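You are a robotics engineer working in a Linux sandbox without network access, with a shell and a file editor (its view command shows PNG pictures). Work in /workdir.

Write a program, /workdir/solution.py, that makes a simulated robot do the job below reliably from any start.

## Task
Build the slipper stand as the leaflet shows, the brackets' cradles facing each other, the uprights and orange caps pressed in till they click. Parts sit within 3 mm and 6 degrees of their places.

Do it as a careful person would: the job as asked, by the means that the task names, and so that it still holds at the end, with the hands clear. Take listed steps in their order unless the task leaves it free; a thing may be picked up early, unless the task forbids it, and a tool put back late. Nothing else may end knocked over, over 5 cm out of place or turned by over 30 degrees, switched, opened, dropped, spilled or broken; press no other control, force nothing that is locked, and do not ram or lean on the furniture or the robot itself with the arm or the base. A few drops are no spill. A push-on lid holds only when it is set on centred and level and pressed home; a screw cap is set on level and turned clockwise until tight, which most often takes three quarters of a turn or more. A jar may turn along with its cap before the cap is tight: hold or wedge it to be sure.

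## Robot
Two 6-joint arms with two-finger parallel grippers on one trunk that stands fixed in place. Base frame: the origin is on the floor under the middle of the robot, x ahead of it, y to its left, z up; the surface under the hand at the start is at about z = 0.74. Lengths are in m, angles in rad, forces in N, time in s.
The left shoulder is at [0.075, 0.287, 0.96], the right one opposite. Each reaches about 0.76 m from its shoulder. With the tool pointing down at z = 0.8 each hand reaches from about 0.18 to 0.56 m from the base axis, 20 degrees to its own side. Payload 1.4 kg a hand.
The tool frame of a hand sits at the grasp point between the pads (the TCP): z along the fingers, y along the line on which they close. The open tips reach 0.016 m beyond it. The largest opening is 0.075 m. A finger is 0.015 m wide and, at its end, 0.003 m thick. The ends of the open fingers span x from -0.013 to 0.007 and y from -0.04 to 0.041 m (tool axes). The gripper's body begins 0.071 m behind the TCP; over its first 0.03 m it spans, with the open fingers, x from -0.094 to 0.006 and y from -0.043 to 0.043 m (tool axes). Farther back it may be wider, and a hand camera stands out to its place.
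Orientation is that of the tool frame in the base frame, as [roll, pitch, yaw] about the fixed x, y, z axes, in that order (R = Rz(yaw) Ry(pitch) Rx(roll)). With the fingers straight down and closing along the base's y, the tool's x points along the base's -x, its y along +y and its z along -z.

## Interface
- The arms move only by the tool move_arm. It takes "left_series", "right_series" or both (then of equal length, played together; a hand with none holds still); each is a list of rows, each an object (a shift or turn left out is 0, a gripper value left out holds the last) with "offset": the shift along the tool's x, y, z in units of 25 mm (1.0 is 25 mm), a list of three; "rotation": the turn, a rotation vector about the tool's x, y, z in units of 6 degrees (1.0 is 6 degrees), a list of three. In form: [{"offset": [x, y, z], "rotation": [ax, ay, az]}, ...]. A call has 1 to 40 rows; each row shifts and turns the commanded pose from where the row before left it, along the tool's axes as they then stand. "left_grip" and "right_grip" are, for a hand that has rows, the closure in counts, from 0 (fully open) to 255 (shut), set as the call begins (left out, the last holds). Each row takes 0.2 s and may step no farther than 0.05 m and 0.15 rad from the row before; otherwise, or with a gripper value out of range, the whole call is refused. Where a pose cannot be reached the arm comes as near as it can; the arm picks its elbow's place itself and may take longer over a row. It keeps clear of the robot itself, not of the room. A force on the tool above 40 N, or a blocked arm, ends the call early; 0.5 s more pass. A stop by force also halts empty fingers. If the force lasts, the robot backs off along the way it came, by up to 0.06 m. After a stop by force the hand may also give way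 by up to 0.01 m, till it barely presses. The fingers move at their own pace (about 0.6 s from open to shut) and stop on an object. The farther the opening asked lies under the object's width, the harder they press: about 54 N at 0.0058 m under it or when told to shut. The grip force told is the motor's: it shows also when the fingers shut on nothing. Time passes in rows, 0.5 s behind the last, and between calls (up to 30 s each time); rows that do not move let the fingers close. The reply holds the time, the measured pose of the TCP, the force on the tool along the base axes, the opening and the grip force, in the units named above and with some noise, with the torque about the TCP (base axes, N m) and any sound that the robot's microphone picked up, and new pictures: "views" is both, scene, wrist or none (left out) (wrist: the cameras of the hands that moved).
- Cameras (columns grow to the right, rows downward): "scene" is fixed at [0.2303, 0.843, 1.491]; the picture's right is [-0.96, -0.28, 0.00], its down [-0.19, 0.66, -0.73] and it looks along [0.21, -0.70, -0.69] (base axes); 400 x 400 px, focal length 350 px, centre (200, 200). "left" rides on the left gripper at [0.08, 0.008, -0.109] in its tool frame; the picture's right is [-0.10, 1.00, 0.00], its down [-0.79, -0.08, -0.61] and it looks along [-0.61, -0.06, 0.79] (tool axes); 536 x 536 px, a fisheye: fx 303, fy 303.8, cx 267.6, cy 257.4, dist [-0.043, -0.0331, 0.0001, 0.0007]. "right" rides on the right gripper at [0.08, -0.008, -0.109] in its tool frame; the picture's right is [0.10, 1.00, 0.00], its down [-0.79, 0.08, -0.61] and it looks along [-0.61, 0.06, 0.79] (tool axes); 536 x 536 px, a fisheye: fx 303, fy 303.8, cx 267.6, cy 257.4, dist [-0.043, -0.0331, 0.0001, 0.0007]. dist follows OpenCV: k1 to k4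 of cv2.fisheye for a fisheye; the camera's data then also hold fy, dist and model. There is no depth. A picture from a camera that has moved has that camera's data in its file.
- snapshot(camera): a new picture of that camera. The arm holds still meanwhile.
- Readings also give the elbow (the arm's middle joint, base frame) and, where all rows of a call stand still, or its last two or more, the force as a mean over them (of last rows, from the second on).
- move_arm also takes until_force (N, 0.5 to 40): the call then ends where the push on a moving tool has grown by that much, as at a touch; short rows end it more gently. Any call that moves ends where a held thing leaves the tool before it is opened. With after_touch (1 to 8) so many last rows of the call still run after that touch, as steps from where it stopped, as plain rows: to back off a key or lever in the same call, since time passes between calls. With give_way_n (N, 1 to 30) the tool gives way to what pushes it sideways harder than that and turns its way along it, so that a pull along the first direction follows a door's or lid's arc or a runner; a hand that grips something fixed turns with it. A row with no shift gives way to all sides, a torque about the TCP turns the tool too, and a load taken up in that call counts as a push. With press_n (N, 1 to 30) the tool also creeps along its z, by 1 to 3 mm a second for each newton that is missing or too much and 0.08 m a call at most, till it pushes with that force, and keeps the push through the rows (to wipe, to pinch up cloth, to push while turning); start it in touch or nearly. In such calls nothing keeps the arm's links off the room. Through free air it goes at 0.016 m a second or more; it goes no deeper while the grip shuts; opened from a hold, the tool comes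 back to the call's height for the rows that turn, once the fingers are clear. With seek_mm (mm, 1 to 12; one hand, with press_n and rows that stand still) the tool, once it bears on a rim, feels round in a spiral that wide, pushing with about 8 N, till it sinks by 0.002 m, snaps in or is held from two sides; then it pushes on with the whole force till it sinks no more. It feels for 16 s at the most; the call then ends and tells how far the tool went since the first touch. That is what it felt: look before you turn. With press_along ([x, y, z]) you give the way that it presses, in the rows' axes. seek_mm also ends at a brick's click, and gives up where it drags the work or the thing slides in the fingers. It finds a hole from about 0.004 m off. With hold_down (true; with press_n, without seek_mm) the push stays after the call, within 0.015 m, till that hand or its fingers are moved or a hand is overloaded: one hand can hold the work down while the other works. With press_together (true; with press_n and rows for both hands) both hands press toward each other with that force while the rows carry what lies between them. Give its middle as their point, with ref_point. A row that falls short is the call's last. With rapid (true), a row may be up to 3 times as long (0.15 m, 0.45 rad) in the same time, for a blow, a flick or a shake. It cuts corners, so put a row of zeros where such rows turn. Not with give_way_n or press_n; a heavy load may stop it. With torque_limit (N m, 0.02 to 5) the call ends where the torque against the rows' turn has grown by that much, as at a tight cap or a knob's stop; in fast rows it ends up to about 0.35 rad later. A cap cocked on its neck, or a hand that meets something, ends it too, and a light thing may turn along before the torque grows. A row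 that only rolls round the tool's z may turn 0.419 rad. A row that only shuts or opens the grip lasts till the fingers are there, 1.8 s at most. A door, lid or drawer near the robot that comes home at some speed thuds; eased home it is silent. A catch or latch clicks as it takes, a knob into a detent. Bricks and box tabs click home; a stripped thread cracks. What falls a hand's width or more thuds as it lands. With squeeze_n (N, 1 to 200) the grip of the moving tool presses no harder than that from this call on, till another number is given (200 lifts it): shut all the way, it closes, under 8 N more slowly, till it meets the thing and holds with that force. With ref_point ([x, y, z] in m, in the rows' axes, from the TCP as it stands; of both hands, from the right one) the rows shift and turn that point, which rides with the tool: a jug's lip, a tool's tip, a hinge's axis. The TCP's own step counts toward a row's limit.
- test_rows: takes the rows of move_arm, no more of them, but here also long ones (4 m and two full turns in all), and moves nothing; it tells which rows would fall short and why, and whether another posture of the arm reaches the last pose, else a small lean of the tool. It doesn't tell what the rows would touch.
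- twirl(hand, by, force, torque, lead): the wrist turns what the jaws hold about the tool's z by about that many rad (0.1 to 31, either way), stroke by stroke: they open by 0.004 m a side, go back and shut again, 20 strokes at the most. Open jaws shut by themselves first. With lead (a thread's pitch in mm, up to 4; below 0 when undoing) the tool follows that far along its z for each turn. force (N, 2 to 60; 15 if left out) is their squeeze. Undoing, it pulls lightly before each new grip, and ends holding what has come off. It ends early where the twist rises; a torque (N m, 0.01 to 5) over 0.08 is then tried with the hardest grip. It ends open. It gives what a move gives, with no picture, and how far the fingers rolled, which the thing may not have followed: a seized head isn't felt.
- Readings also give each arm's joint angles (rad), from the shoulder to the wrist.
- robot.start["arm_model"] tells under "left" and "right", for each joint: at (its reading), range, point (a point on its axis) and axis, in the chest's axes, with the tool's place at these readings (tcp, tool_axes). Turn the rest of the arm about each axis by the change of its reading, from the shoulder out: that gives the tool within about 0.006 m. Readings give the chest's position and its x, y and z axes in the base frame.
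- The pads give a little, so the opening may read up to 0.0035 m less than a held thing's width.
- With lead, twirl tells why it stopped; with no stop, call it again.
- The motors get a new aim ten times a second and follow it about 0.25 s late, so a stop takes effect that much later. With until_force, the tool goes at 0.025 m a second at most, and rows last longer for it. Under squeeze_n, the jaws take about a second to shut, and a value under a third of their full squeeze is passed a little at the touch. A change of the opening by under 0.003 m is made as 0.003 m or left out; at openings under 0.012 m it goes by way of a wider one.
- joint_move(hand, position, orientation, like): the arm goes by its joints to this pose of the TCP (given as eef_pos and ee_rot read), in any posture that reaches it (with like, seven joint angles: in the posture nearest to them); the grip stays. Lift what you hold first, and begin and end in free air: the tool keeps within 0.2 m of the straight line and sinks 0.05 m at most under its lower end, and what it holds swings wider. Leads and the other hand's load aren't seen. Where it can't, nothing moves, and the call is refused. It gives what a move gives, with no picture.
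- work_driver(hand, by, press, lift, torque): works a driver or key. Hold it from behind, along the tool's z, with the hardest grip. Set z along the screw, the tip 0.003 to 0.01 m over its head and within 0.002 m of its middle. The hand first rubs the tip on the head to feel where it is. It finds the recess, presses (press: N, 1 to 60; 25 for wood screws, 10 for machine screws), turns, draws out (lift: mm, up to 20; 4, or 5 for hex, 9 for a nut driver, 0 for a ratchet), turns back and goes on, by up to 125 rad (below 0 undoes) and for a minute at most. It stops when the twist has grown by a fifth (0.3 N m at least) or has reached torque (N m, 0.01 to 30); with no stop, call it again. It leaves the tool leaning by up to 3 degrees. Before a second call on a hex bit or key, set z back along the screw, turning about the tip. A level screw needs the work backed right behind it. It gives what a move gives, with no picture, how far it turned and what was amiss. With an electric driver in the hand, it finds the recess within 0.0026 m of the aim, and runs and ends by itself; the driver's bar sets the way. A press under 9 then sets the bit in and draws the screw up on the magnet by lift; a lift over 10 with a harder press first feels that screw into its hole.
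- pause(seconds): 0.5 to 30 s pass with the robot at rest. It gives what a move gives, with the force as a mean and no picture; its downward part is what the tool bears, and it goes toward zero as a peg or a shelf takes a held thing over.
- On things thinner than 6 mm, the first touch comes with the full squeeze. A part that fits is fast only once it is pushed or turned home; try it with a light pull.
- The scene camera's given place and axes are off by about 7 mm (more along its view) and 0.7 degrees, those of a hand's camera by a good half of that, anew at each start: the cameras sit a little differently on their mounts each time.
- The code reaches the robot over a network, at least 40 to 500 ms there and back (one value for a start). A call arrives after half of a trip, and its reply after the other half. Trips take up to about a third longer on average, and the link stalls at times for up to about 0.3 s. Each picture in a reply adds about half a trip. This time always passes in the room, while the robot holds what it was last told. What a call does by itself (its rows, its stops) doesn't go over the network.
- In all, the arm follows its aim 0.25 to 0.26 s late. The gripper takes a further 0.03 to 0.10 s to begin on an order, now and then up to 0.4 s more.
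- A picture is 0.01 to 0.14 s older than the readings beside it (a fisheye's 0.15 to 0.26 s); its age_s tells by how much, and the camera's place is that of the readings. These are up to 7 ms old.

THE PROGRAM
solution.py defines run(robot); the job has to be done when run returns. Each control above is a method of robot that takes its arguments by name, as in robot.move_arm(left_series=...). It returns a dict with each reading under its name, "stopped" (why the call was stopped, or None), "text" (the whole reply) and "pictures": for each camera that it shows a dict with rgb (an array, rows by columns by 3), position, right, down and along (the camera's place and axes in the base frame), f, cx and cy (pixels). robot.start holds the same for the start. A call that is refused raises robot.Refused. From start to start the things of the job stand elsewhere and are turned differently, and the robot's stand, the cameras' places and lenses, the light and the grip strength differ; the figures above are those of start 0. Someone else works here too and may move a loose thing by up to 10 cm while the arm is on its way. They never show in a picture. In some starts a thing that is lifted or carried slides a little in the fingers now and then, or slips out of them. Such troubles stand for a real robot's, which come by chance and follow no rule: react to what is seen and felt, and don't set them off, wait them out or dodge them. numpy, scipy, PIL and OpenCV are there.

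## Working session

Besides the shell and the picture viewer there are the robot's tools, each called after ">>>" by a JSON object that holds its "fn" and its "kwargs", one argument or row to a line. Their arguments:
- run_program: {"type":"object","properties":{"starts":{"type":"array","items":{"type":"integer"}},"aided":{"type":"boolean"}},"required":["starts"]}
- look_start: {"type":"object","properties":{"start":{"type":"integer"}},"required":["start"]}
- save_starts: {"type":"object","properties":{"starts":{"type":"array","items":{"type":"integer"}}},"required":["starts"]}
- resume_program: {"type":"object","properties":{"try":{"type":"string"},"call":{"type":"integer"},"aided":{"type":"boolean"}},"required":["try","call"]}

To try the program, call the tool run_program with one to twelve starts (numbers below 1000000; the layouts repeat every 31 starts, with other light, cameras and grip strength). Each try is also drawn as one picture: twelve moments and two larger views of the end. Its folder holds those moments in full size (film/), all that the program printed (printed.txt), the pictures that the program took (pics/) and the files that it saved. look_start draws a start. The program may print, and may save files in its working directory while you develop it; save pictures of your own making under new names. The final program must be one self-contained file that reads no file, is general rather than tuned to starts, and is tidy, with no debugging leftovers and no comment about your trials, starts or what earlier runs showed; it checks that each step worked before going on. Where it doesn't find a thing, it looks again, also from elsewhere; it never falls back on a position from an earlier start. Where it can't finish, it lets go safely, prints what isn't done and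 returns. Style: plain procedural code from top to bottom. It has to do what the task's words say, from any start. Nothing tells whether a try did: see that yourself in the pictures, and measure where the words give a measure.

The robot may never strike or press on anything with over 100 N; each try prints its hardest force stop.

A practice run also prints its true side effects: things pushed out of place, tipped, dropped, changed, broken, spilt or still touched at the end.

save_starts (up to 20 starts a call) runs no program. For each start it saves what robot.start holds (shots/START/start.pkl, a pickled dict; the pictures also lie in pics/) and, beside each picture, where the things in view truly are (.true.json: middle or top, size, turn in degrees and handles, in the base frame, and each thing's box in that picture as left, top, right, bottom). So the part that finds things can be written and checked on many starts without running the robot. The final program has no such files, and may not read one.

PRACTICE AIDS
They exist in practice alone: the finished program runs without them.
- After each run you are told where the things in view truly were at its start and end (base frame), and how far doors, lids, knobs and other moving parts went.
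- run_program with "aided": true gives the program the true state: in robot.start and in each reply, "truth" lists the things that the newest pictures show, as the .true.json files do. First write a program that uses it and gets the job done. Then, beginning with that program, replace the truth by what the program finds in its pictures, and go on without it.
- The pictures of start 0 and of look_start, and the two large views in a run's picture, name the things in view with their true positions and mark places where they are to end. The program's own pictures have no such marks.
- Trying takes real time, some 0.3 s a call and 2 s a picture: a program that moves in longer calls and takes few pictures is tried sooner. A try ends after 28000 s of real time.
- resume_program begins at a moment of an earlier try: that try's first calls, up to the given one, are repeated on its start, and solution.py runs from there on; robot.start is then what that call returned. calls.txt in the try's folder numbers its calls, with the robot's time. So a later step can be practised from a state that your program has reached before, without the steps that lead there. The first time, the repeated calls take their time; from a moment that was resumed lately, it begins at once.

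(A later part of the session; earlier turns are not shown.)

```bash
cd /workdir && wc -l src/*.py && cat src/1_base.py src/2_shapes.py
```

```text
   61 src/1_base.py
  117 src/2_shapes.py
  214 src/3_sight.py
  245 src/4_arm.py
  195 src/5_look.py
  312 src/6_plan.py
  185 src/7_search.py
  337 src/8_handle.py
 1666 total
"""Builds the slipper stand in the leaflet's order: uprights, brackets, rods, caps.

Places are given in the frame of the work board: the origin is the middle of its top, x points away
from the robot and z up. Poses are 4 x 4 matrices. Each hand fits the outlines of the known shapes to
its pictures, which tells it where it truly is and where the parts are.
"""
import cv2
import numpy as np
from numpy.linalg import inv, norm
from scipy.linalg import block_diag
from scipy.spatial import ConvexHull
from scipy.spatial.transform import Rotation

DEG = np.pi / 180
X, Y, Z = np.eye(3)
ARMS = {}
PARTS = []
RANDOM = np.random.default_rng(0)


# ---------------------------------------------------------------- poses

def pose(place=(0, 0, 0), turn=(0, 0, 0)):
    """Poses from places and rotation vectors."""
    place, turn = np.broadcast_arrays(np.asarray(place, float), np.asarray(turn, float))
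    T = np.zeros(place.shape[:-1] + (4, 4))
    T[..., :3, :3] = Rotation.from_rotvec(turn.reshape(-1, 3).copy()).as_matrix().reshape(place.shape + (3,))
    T[..., :3, 3] = place
    T[..., 3, 3] = 1
    return T


def spin(axis, angle):
    return pose(turn=np.multiply.outer(angle, axis))


def twist(six):
    return pose(six[..., :3], six[..., 3:])


def untwist(T):
    turn = Rotation.from_matrix(T[..., :3, :3].reshape(-1, 3, 3)).as_rotvec()
    return np.concatenate([T[..., :3, 3], turn.reshape(T.shape[:-2] + (3,))], -1)


def carry(T, points):
    return np.asarray(points) @ np.swapaxes(T[..., :3, :3], -1, -2) + T[..., None, :3, 3]


def unit(v):
    return v / (norm(v, axis=-1, keepdims=True) + 1e-12)


def first(row):
    return row[0]


def grid(*ranges):
    return np.stack(np.meshgrid(*ranges, indexing='ij'), -1).reshape(-1, len(ranges))


# ---------------------------------------------------------------- shapes

# What things are made of. The brackets' plastic is LIT where it faces up.
UNKNOWN, DARK, WOOD, TABLE, METAL, ORANGE, PEG, HAND, CLOTH, HOLE, PLASTIC, LIT = range(12)
BLACK = (DARK, HAND, CLOTH, PLASTIC, LIT)
STAND_X, HALF_DEPTH, HALF_WIDTH = 0.03, 0.095, 0.15
SOCKET_TOP, CLOTH_TOP, TABLE_TOP = 0.0465, 0.0363, -0.012
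CRADLES = np.array([0.063, 0.021, -0.021, -0.063])
HOLDERS = grid([0.035, 0.115], [-0.345, -0.405])
CUPS = grid([-0.125], [-0.225, -0.285, -0.345, -0.405])
FORKS = 0.221 + 0.055 * np.arange(4)


def solid(corners, stuff, outlined=True):
    """A convex body: its corners, its face planes and its edges with the two faces that meet there."""
    corners = np.asarray(corners, float)
    hull = ConvexHull(corners)
    planes, face = np.unique(np.round(hull.equations, 6) + 0.0, axis=0, return_inverse=True)
    face = face.ravel()
    edges = [(tri[k - 1], tri[k - 2], face[i], face[beside[k]])
             for i, (tri, beside) in enumerate(zip(hull.simplices, hull.neighbors))
             for k in range(3) if face[i] < face[beside[k]]]
    middle = (corners.min(0) + corners.max(0)) / 2
    return dict(corners=corners, planes=planes, edges=np.array(edges), middle=middle,
                radius=norm(corners - middle, axis=1).max(), stuff=stuff, outlined=outlined)


def box(xs, ys, zs, stuff, outlined=True):
    return solid(grid(xs, ys, zs), stuff, outlined)


def lathe(profile, stuff, at=np.eye(4), sides=16):
    """A body of revolution about z, from (radius, z) pairs."""
    angle = np.arange(sides) * 2 * np.pi / sides
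    ring = np.c_[np.cos(angle), np.sin(angle), 0 * angle] * (1 + (np.pi / sides) ** 2 / 6)
    return solid(carry(at, np.vstack([r * ring + z * Z for r, z in profile])), stuff)


def cylinder(radius, z0, z1, stuff, at=np.eye(4)):
    return lathe([(radius, z0), (radius, z1)], stuff, at)


def hollow(radius, bore, z0, z1, stuff, x, y):
    """An upright sleeve with the mouth of its bore on top."""
    at = pose((x, y, 0))
    return [cylinder(radius, z0, z1, stuff, at), cylinder(bore, z1 - 0.002, z1 + 0.00002, HOLE, at)]


def board_shape():
    """The table, and the board with the parts' holders."""
    shape = [box((-0.1695, 0.1695), (-0.44, 0.44), (TABLE_TOP, 0), WOOD),
             box((-0.21, 0.25), (-0.58, 0.54), (-0.04, TABLE_TOP), TABLE, False)]
    for x, y in HOLDERS:
        shape += hollow(0.0116, 0.0062, 0, 0.0195, PEG, x, y)
    for x, y in CUPS:
        shape += hollow(0.0086, 0.0057, 0, 0.011, PEG, x, y)
    return shape + [box((x - 0.004, x + 0.004), (y + d - 0.002, y + d + 0.002), (0, 0.018), PEG, False)
                    for x, y, d in grid((-0.1, 0.1), FORKS, (-0.0085, 0.0085))]


def bottom_shape():
    """The origin lies in the middle, on the board."""
    shape = [box((-HALF_DEPTH, HALF_DEPTH), (-0.12, 0.12), (0.034, CLOTH_TOP), CLOTH, False)]
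    for side in (-1, 1):
        along, y = pose((side * HALF_DEPTH, 0, 0.0325), X * np.pi / 2), side * HALF_WIDTH
        shape += [cylinder(0.0059, -0.139, 0.139, METAL, along), cylinder(0.007, -0.12, 0.12, CLOTH, along),
                  box((-0.085, 0.085), (y - 0.0076, y + 0.0076), (0.022, 0.039), DARK)]
        for end in (-1, 1):
            shape += hollow(0.0117, 0.0071, 0, SOCKET_TOP, DARK, end * HALF_DEPTH, y)
    return shape


def bracket_shape():
    """Long along x, the cradles open toward -y, the origin in the middle of the underside."""
    shape = [box((-0.085, 0.085), (0.0039, 0.0088), (0.004, 0.0308), PLASTIC),
             box((-0.084, 0.084), (-0.0124, 0.0088), (0.004, 0.0148), PLASTIC)]
    wall = (0.0065, 0.0148), (0.0065, 0.0289), (0.0079, 0.031), (0.0104, 0.031), (0.0104, 0.0148)
    shape += [solid([(x + side * d, y, z) for d, z in wall for y in (-0.0128, 0.0039)], PLASTIC)
              for x, side in grid(CRADLES, (-1, 1))]
    for end in (-1, 1):
        shape += hollow(0.0117, 0.0072, 0, 0.0403, PLASTIC, end * HALF_DEPTH, 0)
    return shape


# A finger's cross-sections: z, x from and to, inner and outer face.
FINGER = np.array([(0.0143, -0.0057, 0.0065, 0, 0.0027), (-0.012, -0.0285, 0.0064, 0.0007, 0.0075),
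                   (-0.0507, -0.059, 0.0072, 0.0029, 0.0227), (-0.064, -0.067, 0.0072, 0.0029, 0.0229)])


def finger_shape(side):
    rings = [[(x1, side * inner, z), (x1, side * outer, z), (x0, side * inner, z), (x0, side * min(outer, 0.006), z)]
             for z, x0, x1, inner, outer in FINGER]
    return [solid(rings[0] + rings[1], HAND), solid(rings[1] + rings[2] + rings[3], HAND)]


BOARD = board_shape()
FINGERS = {side: finger_shape(side) for side in (-1, 1)}
PALM = [box((-0.094, 0.012), (-0.062, 0.062), (-0.3, -0.06), HAND, False)]
SHAPES = {'bottom': bottom_shape(),
          'tube': [cylinder(0.0065, -0.052, 0.075, METAL), cylinder(0.0056, -0.075, -0.051, METAL)],
          'rod': [cylinder(0.0059, -0.153, 0.153, METAL)],
          'bracket': bracket_shape(),
          'cap': [lathe([(0.0117, -0.0047), (0.0117, 0.0057), (0.008, 0.008)], ORANGE, sides=20),
                  cylinder(0.005, -0.0155, -0.004, ORANGE)]}
# The point of a part that goes into its seat first, how deep it goes, and the ways in which the part can rest.
TIPS = {'tube': -0.075 * Z, 'bracket': 0 * Z, 'rod': -0.153 * Z, 'cap': -0.0155 * Z}
ENDS = {'tube': np.outer((-0.075, 0.02), Z), 'bracket': np.outer((-HALF_DEPTH, HALF_DEPTH), X),
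        'rod': np.outer((-0.153, 0.153), Z), 'cap': np.outer((-0.0155, 0.008), Z)}
HALF_LENGTHS = {'tube': 0.075, 'bracket': 0.107, 'rod': 0.153, 'cap': 0.008}
DEPTHS = {'tube': 0.0205, 'bracket': 0.0202, 'rod': 0.0153, 'cap': 0.0108}
BRACKET_Z = SOCKET_TOP - DEPTHS['tube'] + 0.15 - DEPTHS['bracket']
RESTS = {kind: [pose(height * Z, axis * angle * DEG) for height, angle in rests] for kind, axis, rests in (
    ('tube', Y, [(0.0065, 90), (0.075, 0)]), ('rod', Y, [(0.006, 90)]),
    ('bracket', X, [(0, 0), (0.0117, -90), (0.0126, 90), (0.0405, 180)]),
    ('cap', Y, [(0.0155, 0), (0.0117, 90), (0.008, 180), (0.0126, 55)]))}
```

```bash
cd /workdir && cat src/3_sight.py src/4_arm.py
```

```text
# ---------------------------------------------------------------- sight

def new_view(picture):
    axes = np.c_[picture['right'], picture['down'], picture['along']]
    return dict(rgb=picture['rgb'].astype(np.float32), dist=picture.get('dist'),
                focal=np.array([picture['f'], picture.get('fy', picture['f'])]),
                centre=np.array([picture['cx'], picture['cy']]), hand=[],
                level=np.percentile(tones(picture['rgb'][::8, ::8])[0], 80),
                camera=pose(picture['position'], Rotation.from_matrix(axes).as_rotvec()))


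def bulge(view, angle):
    return 1 + np.polyval(np.r_[view['dist'][::-1], 0], np.minimum(angle, 1.25) ** 2)


def project(view, points):
    """Pixels of points in the camera's frame."""
    if view['dist'] is None:
        return view['centre'] + view['focal'] * points[..., :2] / np.maximum(points[..., 2:], 1e-3)
    off = norm(points[..., :2], axis=-1, keepdims=True) + 1e-12
    angle = np.arctan2(off, points[..., 2:])
    return view['centre'] + view['focal'] * points[..., :2] * angle * bulge(view, angle) / off


def rays(view, pixels):
    flat = (pixels - view['centre']) / view['focal']
    angle = seen = norm(flat, axis=-1, keepdims=True)
    for _ in range(6):
        angle = seen / bulge(view, angle)
    return np.concatenate([np.sin(angle) * unit(flat), np.cos(angle)], -1)


def in_picture(view, pixels, margin=5):
    inside = ((pixels > margin) & (pixels < np.array(view['rgb'].shape[1::-1]) - 1 - margin)).all(-1)
    return inside & (norm(pixels - view['centre'], axis=-1) < 0.955 * view['focal'][0] - margin)


def sample(image, pixels):
    flat = pixels.reshape(-1, 2).astype(np.float32)
    padded = np.vstack([flat, np.zeros((4096 - len(flat) % 4096, 2), np.float32)]).reshape(-1, 4096, 2)
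    values = cv2.remap(image, padded, None, cv2.INTER_LINEAR, borderMode=cv2.BORDER_REPLICATE)
    return values.reshape((-1,) + image.shape[2:])[:len(flat)].reshape(pixels.shape[:-1] + image.shape[2:])


def faces(s, T):
    """The stuff of a solid's faces."""
    return np.where((s['stuff'] == PLASTIC) & (s['planes'][:, :3] @ T[2, :3] > 0.45), LIT, s['stuff'])


def cast(bodies, eye, ways):
    """How far rays from the eye get, and the stuff and the number of the body that they meet."""
    depth, stuff, which = np.full(len(ways), 9.0), np.zeros(len(ways), int), np.full(len(ways), -1)
    for k, (shape, T) in enumerate(bodies):
        origin, local = (eye - T[:3, 3]) @ T[:3, :3], ways @ T[:3, :3]
        for s in shape:
            to = s['middle'] - origin
            gap = to @ to - s['radius'] ** 2
            near = np.flatnonzero(local @ to > (np.sqrt(gap) if gap > 0 else -9))
            height = s['planes'][:, :3] @ origin + s['planes'][:, 3]
            front = height > 0
            if len(near) and front.any():
                closing = -local[near] @ s['planes'][:, :3].T
                enter = height[front] / np.maximum(closing[:, front], 1e-9)
                leave = (height[~front] / np.minimum(closing[:, ~front], -1e-9)).min(1, initial=9)
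                face, enter = enter.argmax(1), enter.max(1)
                hit = (enter < leave) & (enter < depth[near])
                depth[near[hit]], stuff[near[hit]], which[near[hit]] = enter[hit], faces(s, T)[front][face[hit]], k
    return depth, stuff, which


def outline(shape, T, eye, spacing):
    """Rows of place, outward direction and stuff, spaced by an angle along the outlines as the eye sees them."""
    origin, rows = (eye - T[:3, 3]) @ T[:3, :3], [np.zeros((0, 7))]
    for s in shape:
        seen = faces(s, T) * (s['planes'][:, :3] @ origin + s['planes'][:, 3] > 0)
        edges = s['edges'][seen[s['edges'][:, 2]] != seen[s['edges'][:, 3]]]
        if not s['outlined'] or not len(edges):
            continue
        a, b = s['corners'][edges[:, 0]] - origin, s['corners'][edges[:, 1]] - origin
        span = np.r_[0, np.cumsum(norm(unit(a) - unit(b), axis=1))]
        along = np.interp(np.arange(spacing / 2, span[-1], spacing), span, np.arange(len(span)))
        e, share = along.astype(int), along[:, None] % 1
        share = share * norm(a[e], axis=1)[:, None] / (
            share * norm(a[e], axis=1)[:, None] + (1 - share) * norm(b[e], axis=1)[:, None])
        out = unit(np.cross(a, b))
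        out *= np.sign(out @ (origin - s['middle']))[:, None]
        rows.append(np.c_[carry(T, origin + a[e] + share * (b - a)[e]), out[e] @ T[:3, :3].T,
                          np.full(len(e), s['stuff'])])
    return np.vstack(rows)


def expected_edges(view, bodies, use):
    """The visible outline points of the bodies numbered in use at which the stuff changes."""
    eye, to_camera = view['camera'][:3, 3], inv(view['camera'])
    rows = [outline(*bodies[k], eye, 4 / view['focal'][0]) for k in use]
    rows = np.c_[np.vstack(rows), np.repeat(use, [len(r) for r in rows])]
    rows = rows[in_picture(view, project(view, carry(to_camera, rows[:, :3])))]
    way = unit(rows[:, :3] - eye)
    probes = [unit(way + step / view['focal'][0] * rows[:, 3:6]) for step in (0.5, 3, -0.5, -2)]
    depth, stuff, which = (a.reshape(4, -1) for a in cast(bodies, eye, np.vstack(probes)))
    far, crease = norm(rows[:, :3] - eye, axis=1), (stuff >= PLASTIC).all(0)
    plain = np.minimum(stuff, PLASTIC)
    stuff = np.where(crease, np.where(stuff == LIT, PLASTIC, HOLE), plain)
    dim = np.isin(stuff[0], BLACK + (HOLE,)) & np.isin(stuff[2], BLACK) | (stuff[0] == HAND) & (stuff[2] != ORANGE)
    keep = ((depth[0] > far - 0.003) & (depth[2] > far - 0.012) & (which[2] == rows[:, 7]) & (plain[2] == rows[:, 6])
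            & (stuff[0] == stuff[1]) & (stuff[2] == stuff[3]) & (stuff[0] != stuff[2]) & (crease | ~dim))
    points, out, way = rows[keep, :3], rows[keep, 3:6], way[keep]
    pixels = project(view, carry(to_camera, points))
    along, across = (project(view, carry(to_camera, points + 1e-5 * d)) - pixels for d in (np.cross(way, out), out))
    normal = unit(along[:, ::-1] * (1, -1))
    gain = (across * normal).sum(1)[:, None] / 1e-5
    return dict(points=points, pixels=pixels, normal=normal * np.sign(gain), slope=out * np.abs(gain),
                body=which[2, keep], inner=stuff[2, keep], outer=stuff[0, keep])


def tones(rgb):
    """Log brightness, warmth (wood) and redness (the caps)."""
    total = rgb.sum(-1) + 40
    return np.log(total), (rgb[..., 0] - rgb[..., 2]) / total, (rgb[..., 0] - rgb[..., 1]) / total


def find_edges(view, edges, reach):
    """For each expected point the outward offset in pixels of an edge of the right kind, its weight, how much
    brighter its outside is, and whether there had to be one: nothing dark shows against a dark ground."""
    steps = np.arange(-reach - 3, reach + 3.01, 0.5)
    lines = edges['pixels'][:, None] + steps[:, None] * edges['normal'][:, None]
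    beside = edges['normal'][:, None, ::-1] * (1, -1)
    colour = sum(sample(view['rgb'], lines + k * beside) for k in (-1, 0, 1)) / 3
    sides = edges['inner'][:, None], edges['outer'][:, None]
    orange, hole, dark, wood, metal = ([np.isin(s, kinds) for s in sides]
                                       for kinds in (ORANGE, HOLE, BLACK, (WOOD, PEG), METAL))
    total = colour.sum(2, keepdims=True) + 40
    tint = colour / total * total.mean(1, keepdims=True) * 2 + 0.13 * total
    signal = np.where((metal[0] & wood[1])[..., None], tint, colour)
    rise = norm(signal[:, 4:] + signal[:, 3:-1] - signal[:, 1:-3] - signal[:, :-4], axis=2)[:, 3:-3] / 3
    inside, outside, steps = tones(colour[:, :-10]), tones(colour[:, 10:]), steps[5:-5]
    light, warm, red = (b - a for a, b in zip(inside, outside))
    on_wood = np.maximum(warm / 0.06, np.minimum(light / 0.5, outside[1] / 0.08) * metal[0])
    kind = np.select(orange + hole + dark + [wood[0] & wood[1]] + wood,
                     [-red / 0.08, red / 0.08, light / 0.4, -light / 0.4, light / 0.6, -light / 0.6,
                      1.5 * np.abs(light), -warm / 0.06, on_wood], np.abs(light) / 0.4)
    weight = np.clip(kind, 0, 1) * np.minimum(1, rise / (0.01 * np.exp(np.maximum(inside[0], outside[0])) + 2))
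    peak = np.zeros(rise.shape, bool)
    peak[:, 1:-1] = (rise[:, 1:-1] >= rise[:, :-2]) & (rise[:, 1:-1] > rise[:, 2:])
    strongest = (rise * (weight > 0.3)).max(1, keepdims=True) + 1e-6
    score = weight * peak * np.sqrt(np.minimum(rise / strongest, 1)) * np.exp(-0.5 * (steps / reach) ** 2)
    row, k = np.arange(len(score)), np.clip(score.argmax(1), 1, len(steps) - 2)
    curve = np.minimum(rise[row, k - 1] - 2 * rise[row, k] + rise[row, k + 1], -1e-6)
    offset = steps[k] + 0.25 * np.clip((rise[row, k - 1] - rise[row, k + 1]) / curve, -1, 1)
    due = ~dark[0][:, 0] | ~np.isin(edges['outer'], (TABLE, UNKNOWN)) | (outside[0][:, len(steps) // 2 + 2] > view['level'] - 0.9)
    return offset, weight[row, k] * (score[row, k] > 0.25), np.tanh(light[row, k]), due


def shifted(pivot, six):
    return pivot @ twist(six) @ inv(pivot)


def fit(views, bodies, use, groups, reaches):
    """Moves groups of bodies till the outlines of the bodies in use lie on the pictures' edges.

    A group is its members' numbers, a pivot and the covariance of a twist about that; later groups ride on
    earlier ones. Bright areas may look larger than they are, and bare metal thicker or thinner. Returns the
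    twists, the first one's new covariance, and for each body how many outline points were expected and found."""
    size = 6 * len(groups)
    shift = np.zeros(size + len(groups) + 1)
    prior = block_diag(*[inv(doubt) for _, _, doubt in groups], np.eye(len(groups)) / 0.0003 ** 2, 4)
    for reach in reaches:
        moved, twists, rows = list(bodies), shift[:size].reshape(-1, 6), []
        for (members, pivot, _), six in list(zip(groups, twists))[::-1]:
            moved = [(s, shifted(pivot, six) @ T if k in members else T) for k, (s, T) in enumerate(moved)]
        for view in views:
            edges = expected_edges(view, moved + view['hand'], use)
            rows.append((edges['points'], edges['slope'], edges['body'], edges['inner'], *find_edges(view, edges, reach)))
        points, slopes, body, stuff, offset, weight, glare, due = (np.concatenate(column) for column in zip(*rows))
        columns, swells = [], []
        for (members, pivot, _), six in zip(groups, twists):
            slope = slopes @ pivot[:3, :3] * np.isin(body, members)[:, None]
            columns += [slope, np.cross(carry(inv(pivot), points) - six[:3], slope)]
            swells.append(norm(slope, axis=1) * (stuff == METAL))
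        J = np.column_stack(columns + swells + [glare])
        wanted = offset + J[:, :size] @ shift[:size]
        for width in reach / np.array([1, 2, 3, 4, 4]):
            w = 0.25 * weight / (1 + ((wanted - J @ shift) / max(width, 0.7)) ** 2) ** 2
            information = J.T @ (w[:, None] * J) + prior
            shift = np.linalg.solve(information, J.T @ (w * wanted))
    found = (np.abs(wanted - J @ shift) < 1) & (weight > 0)
    return (shift[:size].reshape(-1, 6), inv(information)[:6, :6],
            np.bincount(body, due | found, len(bodies)), np.bincount(body, found, len(bodies)))


def spread(*sigmas):
    """A covariance from three or one sigmas for the place in mm, and three or one for the turn in degrees."""
    return np.diag(np.r_[np.broadcast_to(sigmas[0], 3) / 1000, np.broadcast_to(sigmas[1], 3) * DEG] ** 2)


def likeness(view, hidden):
    """Pictures of how dark and how wooden each pixel looks, weighted by, and with, a third that is 0 where hidden."""
    light, warm, _ = tones(view['rgb'])
    level = np.exp(light - np.percentile(light[~hidden], 80))
    dark, wood = np.clip((0.55 - level) / 0.25, 0, 1), np.clip(warm / 0.1, 0, 1) * np.clip((level - 0.3) / 0.25, 0, 1)
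    return (np.dstack([dark, wood, np.ones_like(dark)]) * ~hidden[..., None]).astype(np.float32)


def agreement(image, pixels, stuff):
    """For each set of pixels, the correlation of a likeness picture with the stuff expected there."""
    values = sample(image, pixels)
    weight = values[..., 2:] * ((pixels > 0) & (pixels < image.shape[0] - 1)).all(-1, keepdims=True)
    total = weight.sum(1, keepdims=True) + 1e-6
    seen = values[..., :2] / np.maximum(values[..., 2:], 1e-3)
    wanted = np.c_[np.isin(stuff, BLACK), np.isin(stuff, (WOOD, PEG, ORANGE))]
    a, b = (v - (v * weight).sum(1, keepdims=True) / total for v in (seen, wanted))
    return ((a * b * weight).sum(1) / np.sqrt((a * a * weight).sum(1) * (b * b * weight).sum(1) + 25)).mean(1)


# ---------------------------------------------------------------- arms

JOINTS = [0, 1, 3, 4, 5, 6]
AXES = np.array([Z, Y, Y, Y, X, Z])
UPRIGHT = np.array([0, 0, 0, 0, 0, np.pi / 2, 0])
FRICTION = np.array([9, 26, 19, 23, 18, 13]) / 1000
PLAY = np.array([3.1, 0.5, 0, 0.3, 1.3, 0.7]) / 1000
JERK = np.array([1.5, 2, 2.7, 3, 1.8, 1.8]) / 1000
SUBSETS = grid(*[(0, 1)] * 6)
STIFFNESS = np.array([80, 80, 80, 10, 10, 10])
BACKLASH = np.array([2, 3, 3, 4, 4, 4]) / 1000
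FIRST_DOUBT = np.diag(np.r_[0.018, 0.018, 0.008, 0.01, 0.01, 0.025, 0.015, 0.012, 0.012, 0.045, 0.025, 0.04,
                            0.0025, 0.0025, 0.005, [0.006] * 3, BACKLASH] ** 2)
FULL_OPENING = 0.075


def read_pose(reply, hand):
    return pose(reply[hand + '_eef_pos'], Rotation.from_euler('xyz', reply[hand + '_ee_rot']).as_rotvec())


def new_arm(robot, hand):
    """An arm's state. Its joint angles count from the posture in which it points straight up.

    errors holds how the truth differs from the readings: the base's pose, the joints' zeros, the
    camera's mount and the joints' backlash of the moment."""
    start, model = robot.start, robot.start['arm_model'][hand]
    chest = np.eye(4)
    chest[:3] = np.c_[np.transpose(start['chest axes']), start['chest position']]
    T, points, signs = chest, [], []
    for j, axis in zip(JOINTS, AXES):
        point, way = np.array(model['point'][j]), unit(np.array(model['axis'][j]))
        points.append(carry(T, [point])[0])
        signs.append(np.sign(T[:3, :3] @ way @ axis))
        T = T @ pose(point) @ spin(way, UPRIGHT[j] - model['at'][j]) @ pose(-point)
    points[0][2] = points[1][2]
    points[4] = points[5] = np.array([points[3][0], points[3][1], points[4][2]])
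    links = np.diff(np.vstack([[0, 0, 0], *points, carry(T, [model['tcp']])]), axis=0)
    links[1:, 1] = 0
    tool = read_pose(start, hand)
    arm = dict(robot=robot, hand=hand, links=links, signs=signs, board=np.eye(4), command=tool, held=None, parked=False,
               limits=np.sort((np.array(model['range']) - UPRIGHT[:, None])[JOINTS] * np.c_[signs], axis=1),
               mount=inv(tool) @ new_view(start['pictures'][hand])['camera'], errors=np.zeros(24),
               doubt=FIRST_DOUBT, located=False, lag=np.array([-FRICTION, FRICTION]), sense=np.zeros(6), grip=0,
               mount_checks=0, heard='', failures=[])
    arm['q'] = arm['aim'] = joints(arm, tool)
    take_reply(arm, start)
    return arm


def frames(arm, q):
    """The frames of the six joints and the tool as the readings have them, in the base frame."""
    out = [np.eye(4)]
    for j, axis in enumerate(AXES):
        out.append(out[-1] @ pose(arm['links'][j], q[..., j, None] * axis))
    return out[1:] + [out[-1] @ pose(arm['links'][6])]


def joints(arm, T):
    """The inverse of frames."""
    links = arm['links']
    wrist = T[..., :3, 3] - T[..., :3, :3] @ links[6] - links[0]
    swing = np.arctan2(wrist[..., 1], wrist[..., 0])
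    R = spin(Z, -swing) @ T
    pitch = np.arctan2(R[..., 0, 2], R[..., 2, 2]) % (2 * np.pi)
    out = norm(wrist[..., :2], axis=-1) - links[1, 0] - links[4, 2] * np.sin(pitch)
    up = wrist[..., 2] - links[4, 2] * np.cos(pitch)
    a, b = norm(links[2]), norm(links[3])
    bend = np.arccos(np.clip((out ** 2 + up ** 2 - a * a - b * b) / (2 * a * b), -1, 1))
    shoulder = np.arctan2(out, up) - np.arctan2(b * np.sin(bend), a + b * np.cos(bend))
    elbow = bend - np.arctan2(links[3, 0], links[3, 2])
    return np.stack([swing, shoulder, elbow, pitch - shoulder - elbow, -np.arcsin(np.clip(R[..., 1, 2], -1, 1)),
                     np.arctan2(R[..., 1, 0], R[..., 1, 1])], -1)


def base_of(arm, errors=None):
    """The base frame's true pose on the board."""
    return twist((arm['errors'] if errors is None else errors)[..., :6]) @ inv(arm['board'])


def true_frames(arm, q, errors=None):
    errors = arm['errors'] if errors is None else errors
    return [base_of(arm, errors) @ T for T in frames(arm, q + errors[..., 6:12] + errors[..., 18:])]


def tool_of(arm, q=None):
    return true_frames(arm, arm['q'] if q is None else q)[6]


def joints_for(arm, T):
    """The readings at which the tool truly has this pose."""
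    return joints(arm, inv(base_of(arm)) @ T) - arm['errors'][6:12] - arm['errors'][18:]


def camera_of(arm, q, errors=None):
    errors = arm['errors'] if errors is None else errors
    return true_frames(arm, q, errors)[6] @ arm['mount'] @ twist(errors[..., 12:18])


def jacobian(arm, q, point):
    F = np.array(true_frames(arm, q)[:6])
    axes = np.einsum('jab,jb->ja', F[:, :3, :3], AXES)
    return np.c_[np.cross(axes, point - F[:, :3, 3]), axes].T


def learn(arm, measure, shift, before, after):
    """Takes a measured twist of a pose that depends on the arm's errors into these errors."""
    now = measure(arm['errors'])
    J = untwist(inv(now) @ measure(arm['errors'] + 1e-5 * np.eye(24))).T / 1e-5
    gain = arm['doubt'] @ J.T @ inv(before)
    for _ in range(3):
        arm['errors'] = arm['errors'] + gain @ untwist(inv(measure(arm['errors'])) @ now @ twist(shift))
    arm['doubt'] = arm['doubt'] - gain @ (before - after) @ gain.T


def doubt_of(arm, measure, doubt):
    J = untwist(inv(measure(arm['errors'])) @ measure(arm['errors'] + 1e-5 * np.eye(24))).T / 1e-5
    return J @ doubt @ J.T


def heard_in(reply):
    return ' '.join(line for line in reply['text'].splitlines() if 'heard' in line)


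def read_joints(arm, reply):
    """The motors' angles that agree best with the pose and the joint angles in the reply."""
    q = joints(arm, read_pose(reply, arm['hand']))
    told = (np.array(reply[arm['hand'] + '_joint angles']) - UPRIGHT)[JOINTS] * arm['signs']
    J = jacobian(arm, q, tool_of(arm, q)[:3, 3]) * np.c_[[3, 3, 3, 1, 1, 1]]
    return q + np.linalg.solve(J.T @ J + np.eye(6), told - q)


def take_reply(arm, reply):
    """Notes the readings. The links trail the motors a little, and what was known of the backlash fades on the way."""
    hand, arm['motors'] = arm['hand'], read_joints(arm, reply)
    lag = (arm['aim'] - arm['motors']) * (not reply['stopped'])
    q = arm['motors'] - PLAY * np.tanh(lag / 0.005) - 0.05 * np.clip(lag, -0.15, 0.15)
    kept = np.r_[np.ones(18), np.full(6, np.exp(-norm(q - arm['q']) / 0.4))]
    arm.update(q=q, errors=arm['errors'] * kept, width=reply[hand + '_grip_width'], stopped=reply['stopped'],
               doubt=arm['doubt'] * np.outer(kept, kept) + np.diag(np.pad(BACKLASH, (18, 0)) ** 2 * (1 - kept ** 2)),
               force=np.array(reply[hand + '_ft_force']), text=reply['text'], heard=arm['heard'] + heard_in(reply),
               angles=[float(angle) for angle in reply[hand + '_joint angles']])


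def resync(arm):
    """Makes the commanded pose a known one again after a call that ended early or fell short."""
    T = frames(arm, arm['motors'])[6]
    arm.update(command=T, aim=arm['motors'])
    try:
        take_reply(arm, arm['robot'].joint_move(hand=arm['hand'], position=T[:3, 3].tolist(), like=arm['angles'],
                                                orientation=Rotation.from_matrix(T[:3, :3]).as_euler('xyz').tolist()))
    except arm['robot'].Refused:
        print('The', arm['hand'], 'arm goes on from its measured pose.')


def send(arm, aims, opening=None):
    """Commands a series of joint angles, one or more rows each, and the fingers' opening."""
    hand, series = arm['hand'], [arm['aim']]
    for aim in aims:
        step = untwist(inv(frames(arm, series[-1])[6]) @ frames(arm, aim)[6])
        count = int(max(norm(step[:3]) / 0.045, norm(step[3:]) / 0.14)) + 1
        series += list(np.linspace(series[-1], aim, count + 1)[1:])
    if opening is not None:
        arm['grip'] = int(round(255 * (1 - np.clip(opening / FULL_OPENING, 0, 1))))
    for k in range(1, len(series), 40):
        poses = frames(arm, np.array(series[k:k + 40]))[6]
        steps = untwist(inv(np.concatenate([[arm['command']], poses[:-1]])) @ poses)
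        rows = [{'offset': (s[:3] / 0.025).tolist(), 'rotation': (s[3:] / (6 * DEG)).tolist()} for s in steps]
        reply = arm['robot'].move_arm(**{hand + '_series': rows, hand + '_grip': arm['grip']})
        arm.update(command=poses[-1], aim=series[k + len(poses) - 1], parked=False)
        take_reply(arm, reply)
        if arm['stopped'] or 'out of reach' in arm['text']:
            resync(arm)
            return False
    return True


def lag_of(arm, sense):
    """How far the command has to lead joints that move in this sense (-1 to 1)."""
    return arm['lag'].mean(0) + sense * (arm['lag'][1] - arm['lag'][0]) / 2


def follow(arm, path, opening=None):
    """Moves through joint angles, leading each joint by its friction, which it learns on the way."""
    aims, last, run = [], arm['q'], np.zeros(6)
    for q in path:
        arm['sense'] = np.clip(arm['sense'] + (q - last) / 0.003, -1, 1)
        run = np.where(run * (q - last) < 0, 0, run) + q - last
        aims.append(q + lag_of(arm, arm['sense']))
        last = q
    if not send(arm, aims + aims[-1:], opening):
        return False
    lag = arm['aim'] - arm['q']
    if np.abs(lag).max() > 0.13:
        resync(arm)
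        return False
    for j in np.flatnonzero((np.abs(run) > 0.02) & (np.abs(lag) < 2 * FRICTION + 0.01)):
        arm['lag'][int(run[j] > 0), j] += 0.5 * (lag[j] - arm['lag'][int(run[j] > 0), j])
    return True


def eased(corners, counts):
    """Rows along a broken line in joint space that start and end gently; counts are the legs' lengths in rows."""
    marks = np.r_[0, np.cumsum(counts) + 1e-6 * np.arange(1, len(counts) + 1)]
    t = np.linspace(0, 1, int(np.ceil(1.3 * marks[-1])) + 2)[1:]
    t = (t - 0.6 * np.sin(2 * np.pi * t) / (2 * np.pi)) * marks[-1]
    return np.array([np.interp(t, marks, column) for column in np.transpose(corners)]).T


def glide(arm, goal, pace=0.012, opening=None):
    """Moves the tool in a straight line, by about pace a row."""
    now = tool_of(arm)
    step = untwist(inv(now) @ goal)
    count = max(norm(step[:3]) / pace, norm(step[3:]) / (4 * pace))
    return follow(arm, joints_for(arm, now @ twist(eased([np.zeros(6), step], [count]))), opening)


def miss_of(arm, goal, point):
    """How far a point on the tool is from where it would be with the tool at the goal, and the turn that is missing."""
    now = tool_of(arm)
    return np.r_[(carry(goal, [point]) - carry(now, [point]))[0], untwist(goal @ inv(now))[3:]]


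def nudge(arm, miss, point, slack):
    """One small correction. Each joint that moves adds a jerk of its own, so only those that pay take part."""
    J = jacobian(arm, arm['q'], carry(tool_of(arm), [point])[0]) / slack[:, None]
    some = J * SUBSETS[:, None]
    steps = np.linalg.solve(np.swapaxes(some, 1, 2) @ some + 40 ** 2 * np.eye(6), (miss / slack @ some)[..., None])[..., 0]
    jerks = (JERK * np.where(steps * arm['sense'] < 0, 1.3, 1) * SUBSETS + 0.15 * np.abs(steps)) * norm(J, axis=0)
    step = steps[(((steps @ J.T - miss / slack) ** 2 + 0.5 * jerks ** 2).sum(1)[1:]).argmin() + 1]
    sense, lag = np.sign(step), arm['aim'] - arm['q']
    lead = np.where(sense * lag > 0.75 * sense * lag_of(arm, sense), lag, 0.85 * lag_of(arm, sense))
    arm['sense'] = np.where(sense == 0, arm['sense'], sense)
    return send(arm, [np.where(sense == 0, arm['aim'], arm['q'] + step + lead)])


def settle(arm, goal, point, slack, tries=6):
    """Corrects the tool's pose by the readings till it is within the slack (place of the point, turn)."""
    for _ in range(tries):
        miss = miss_of(arm, goal, point)
        if (np.abs(miss) < slack).all():
            return True
        nudge(arm, miss, point, slack)
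    return (np.abs(miss_of(arm, goal, point)) < 2 * slack).all()
```

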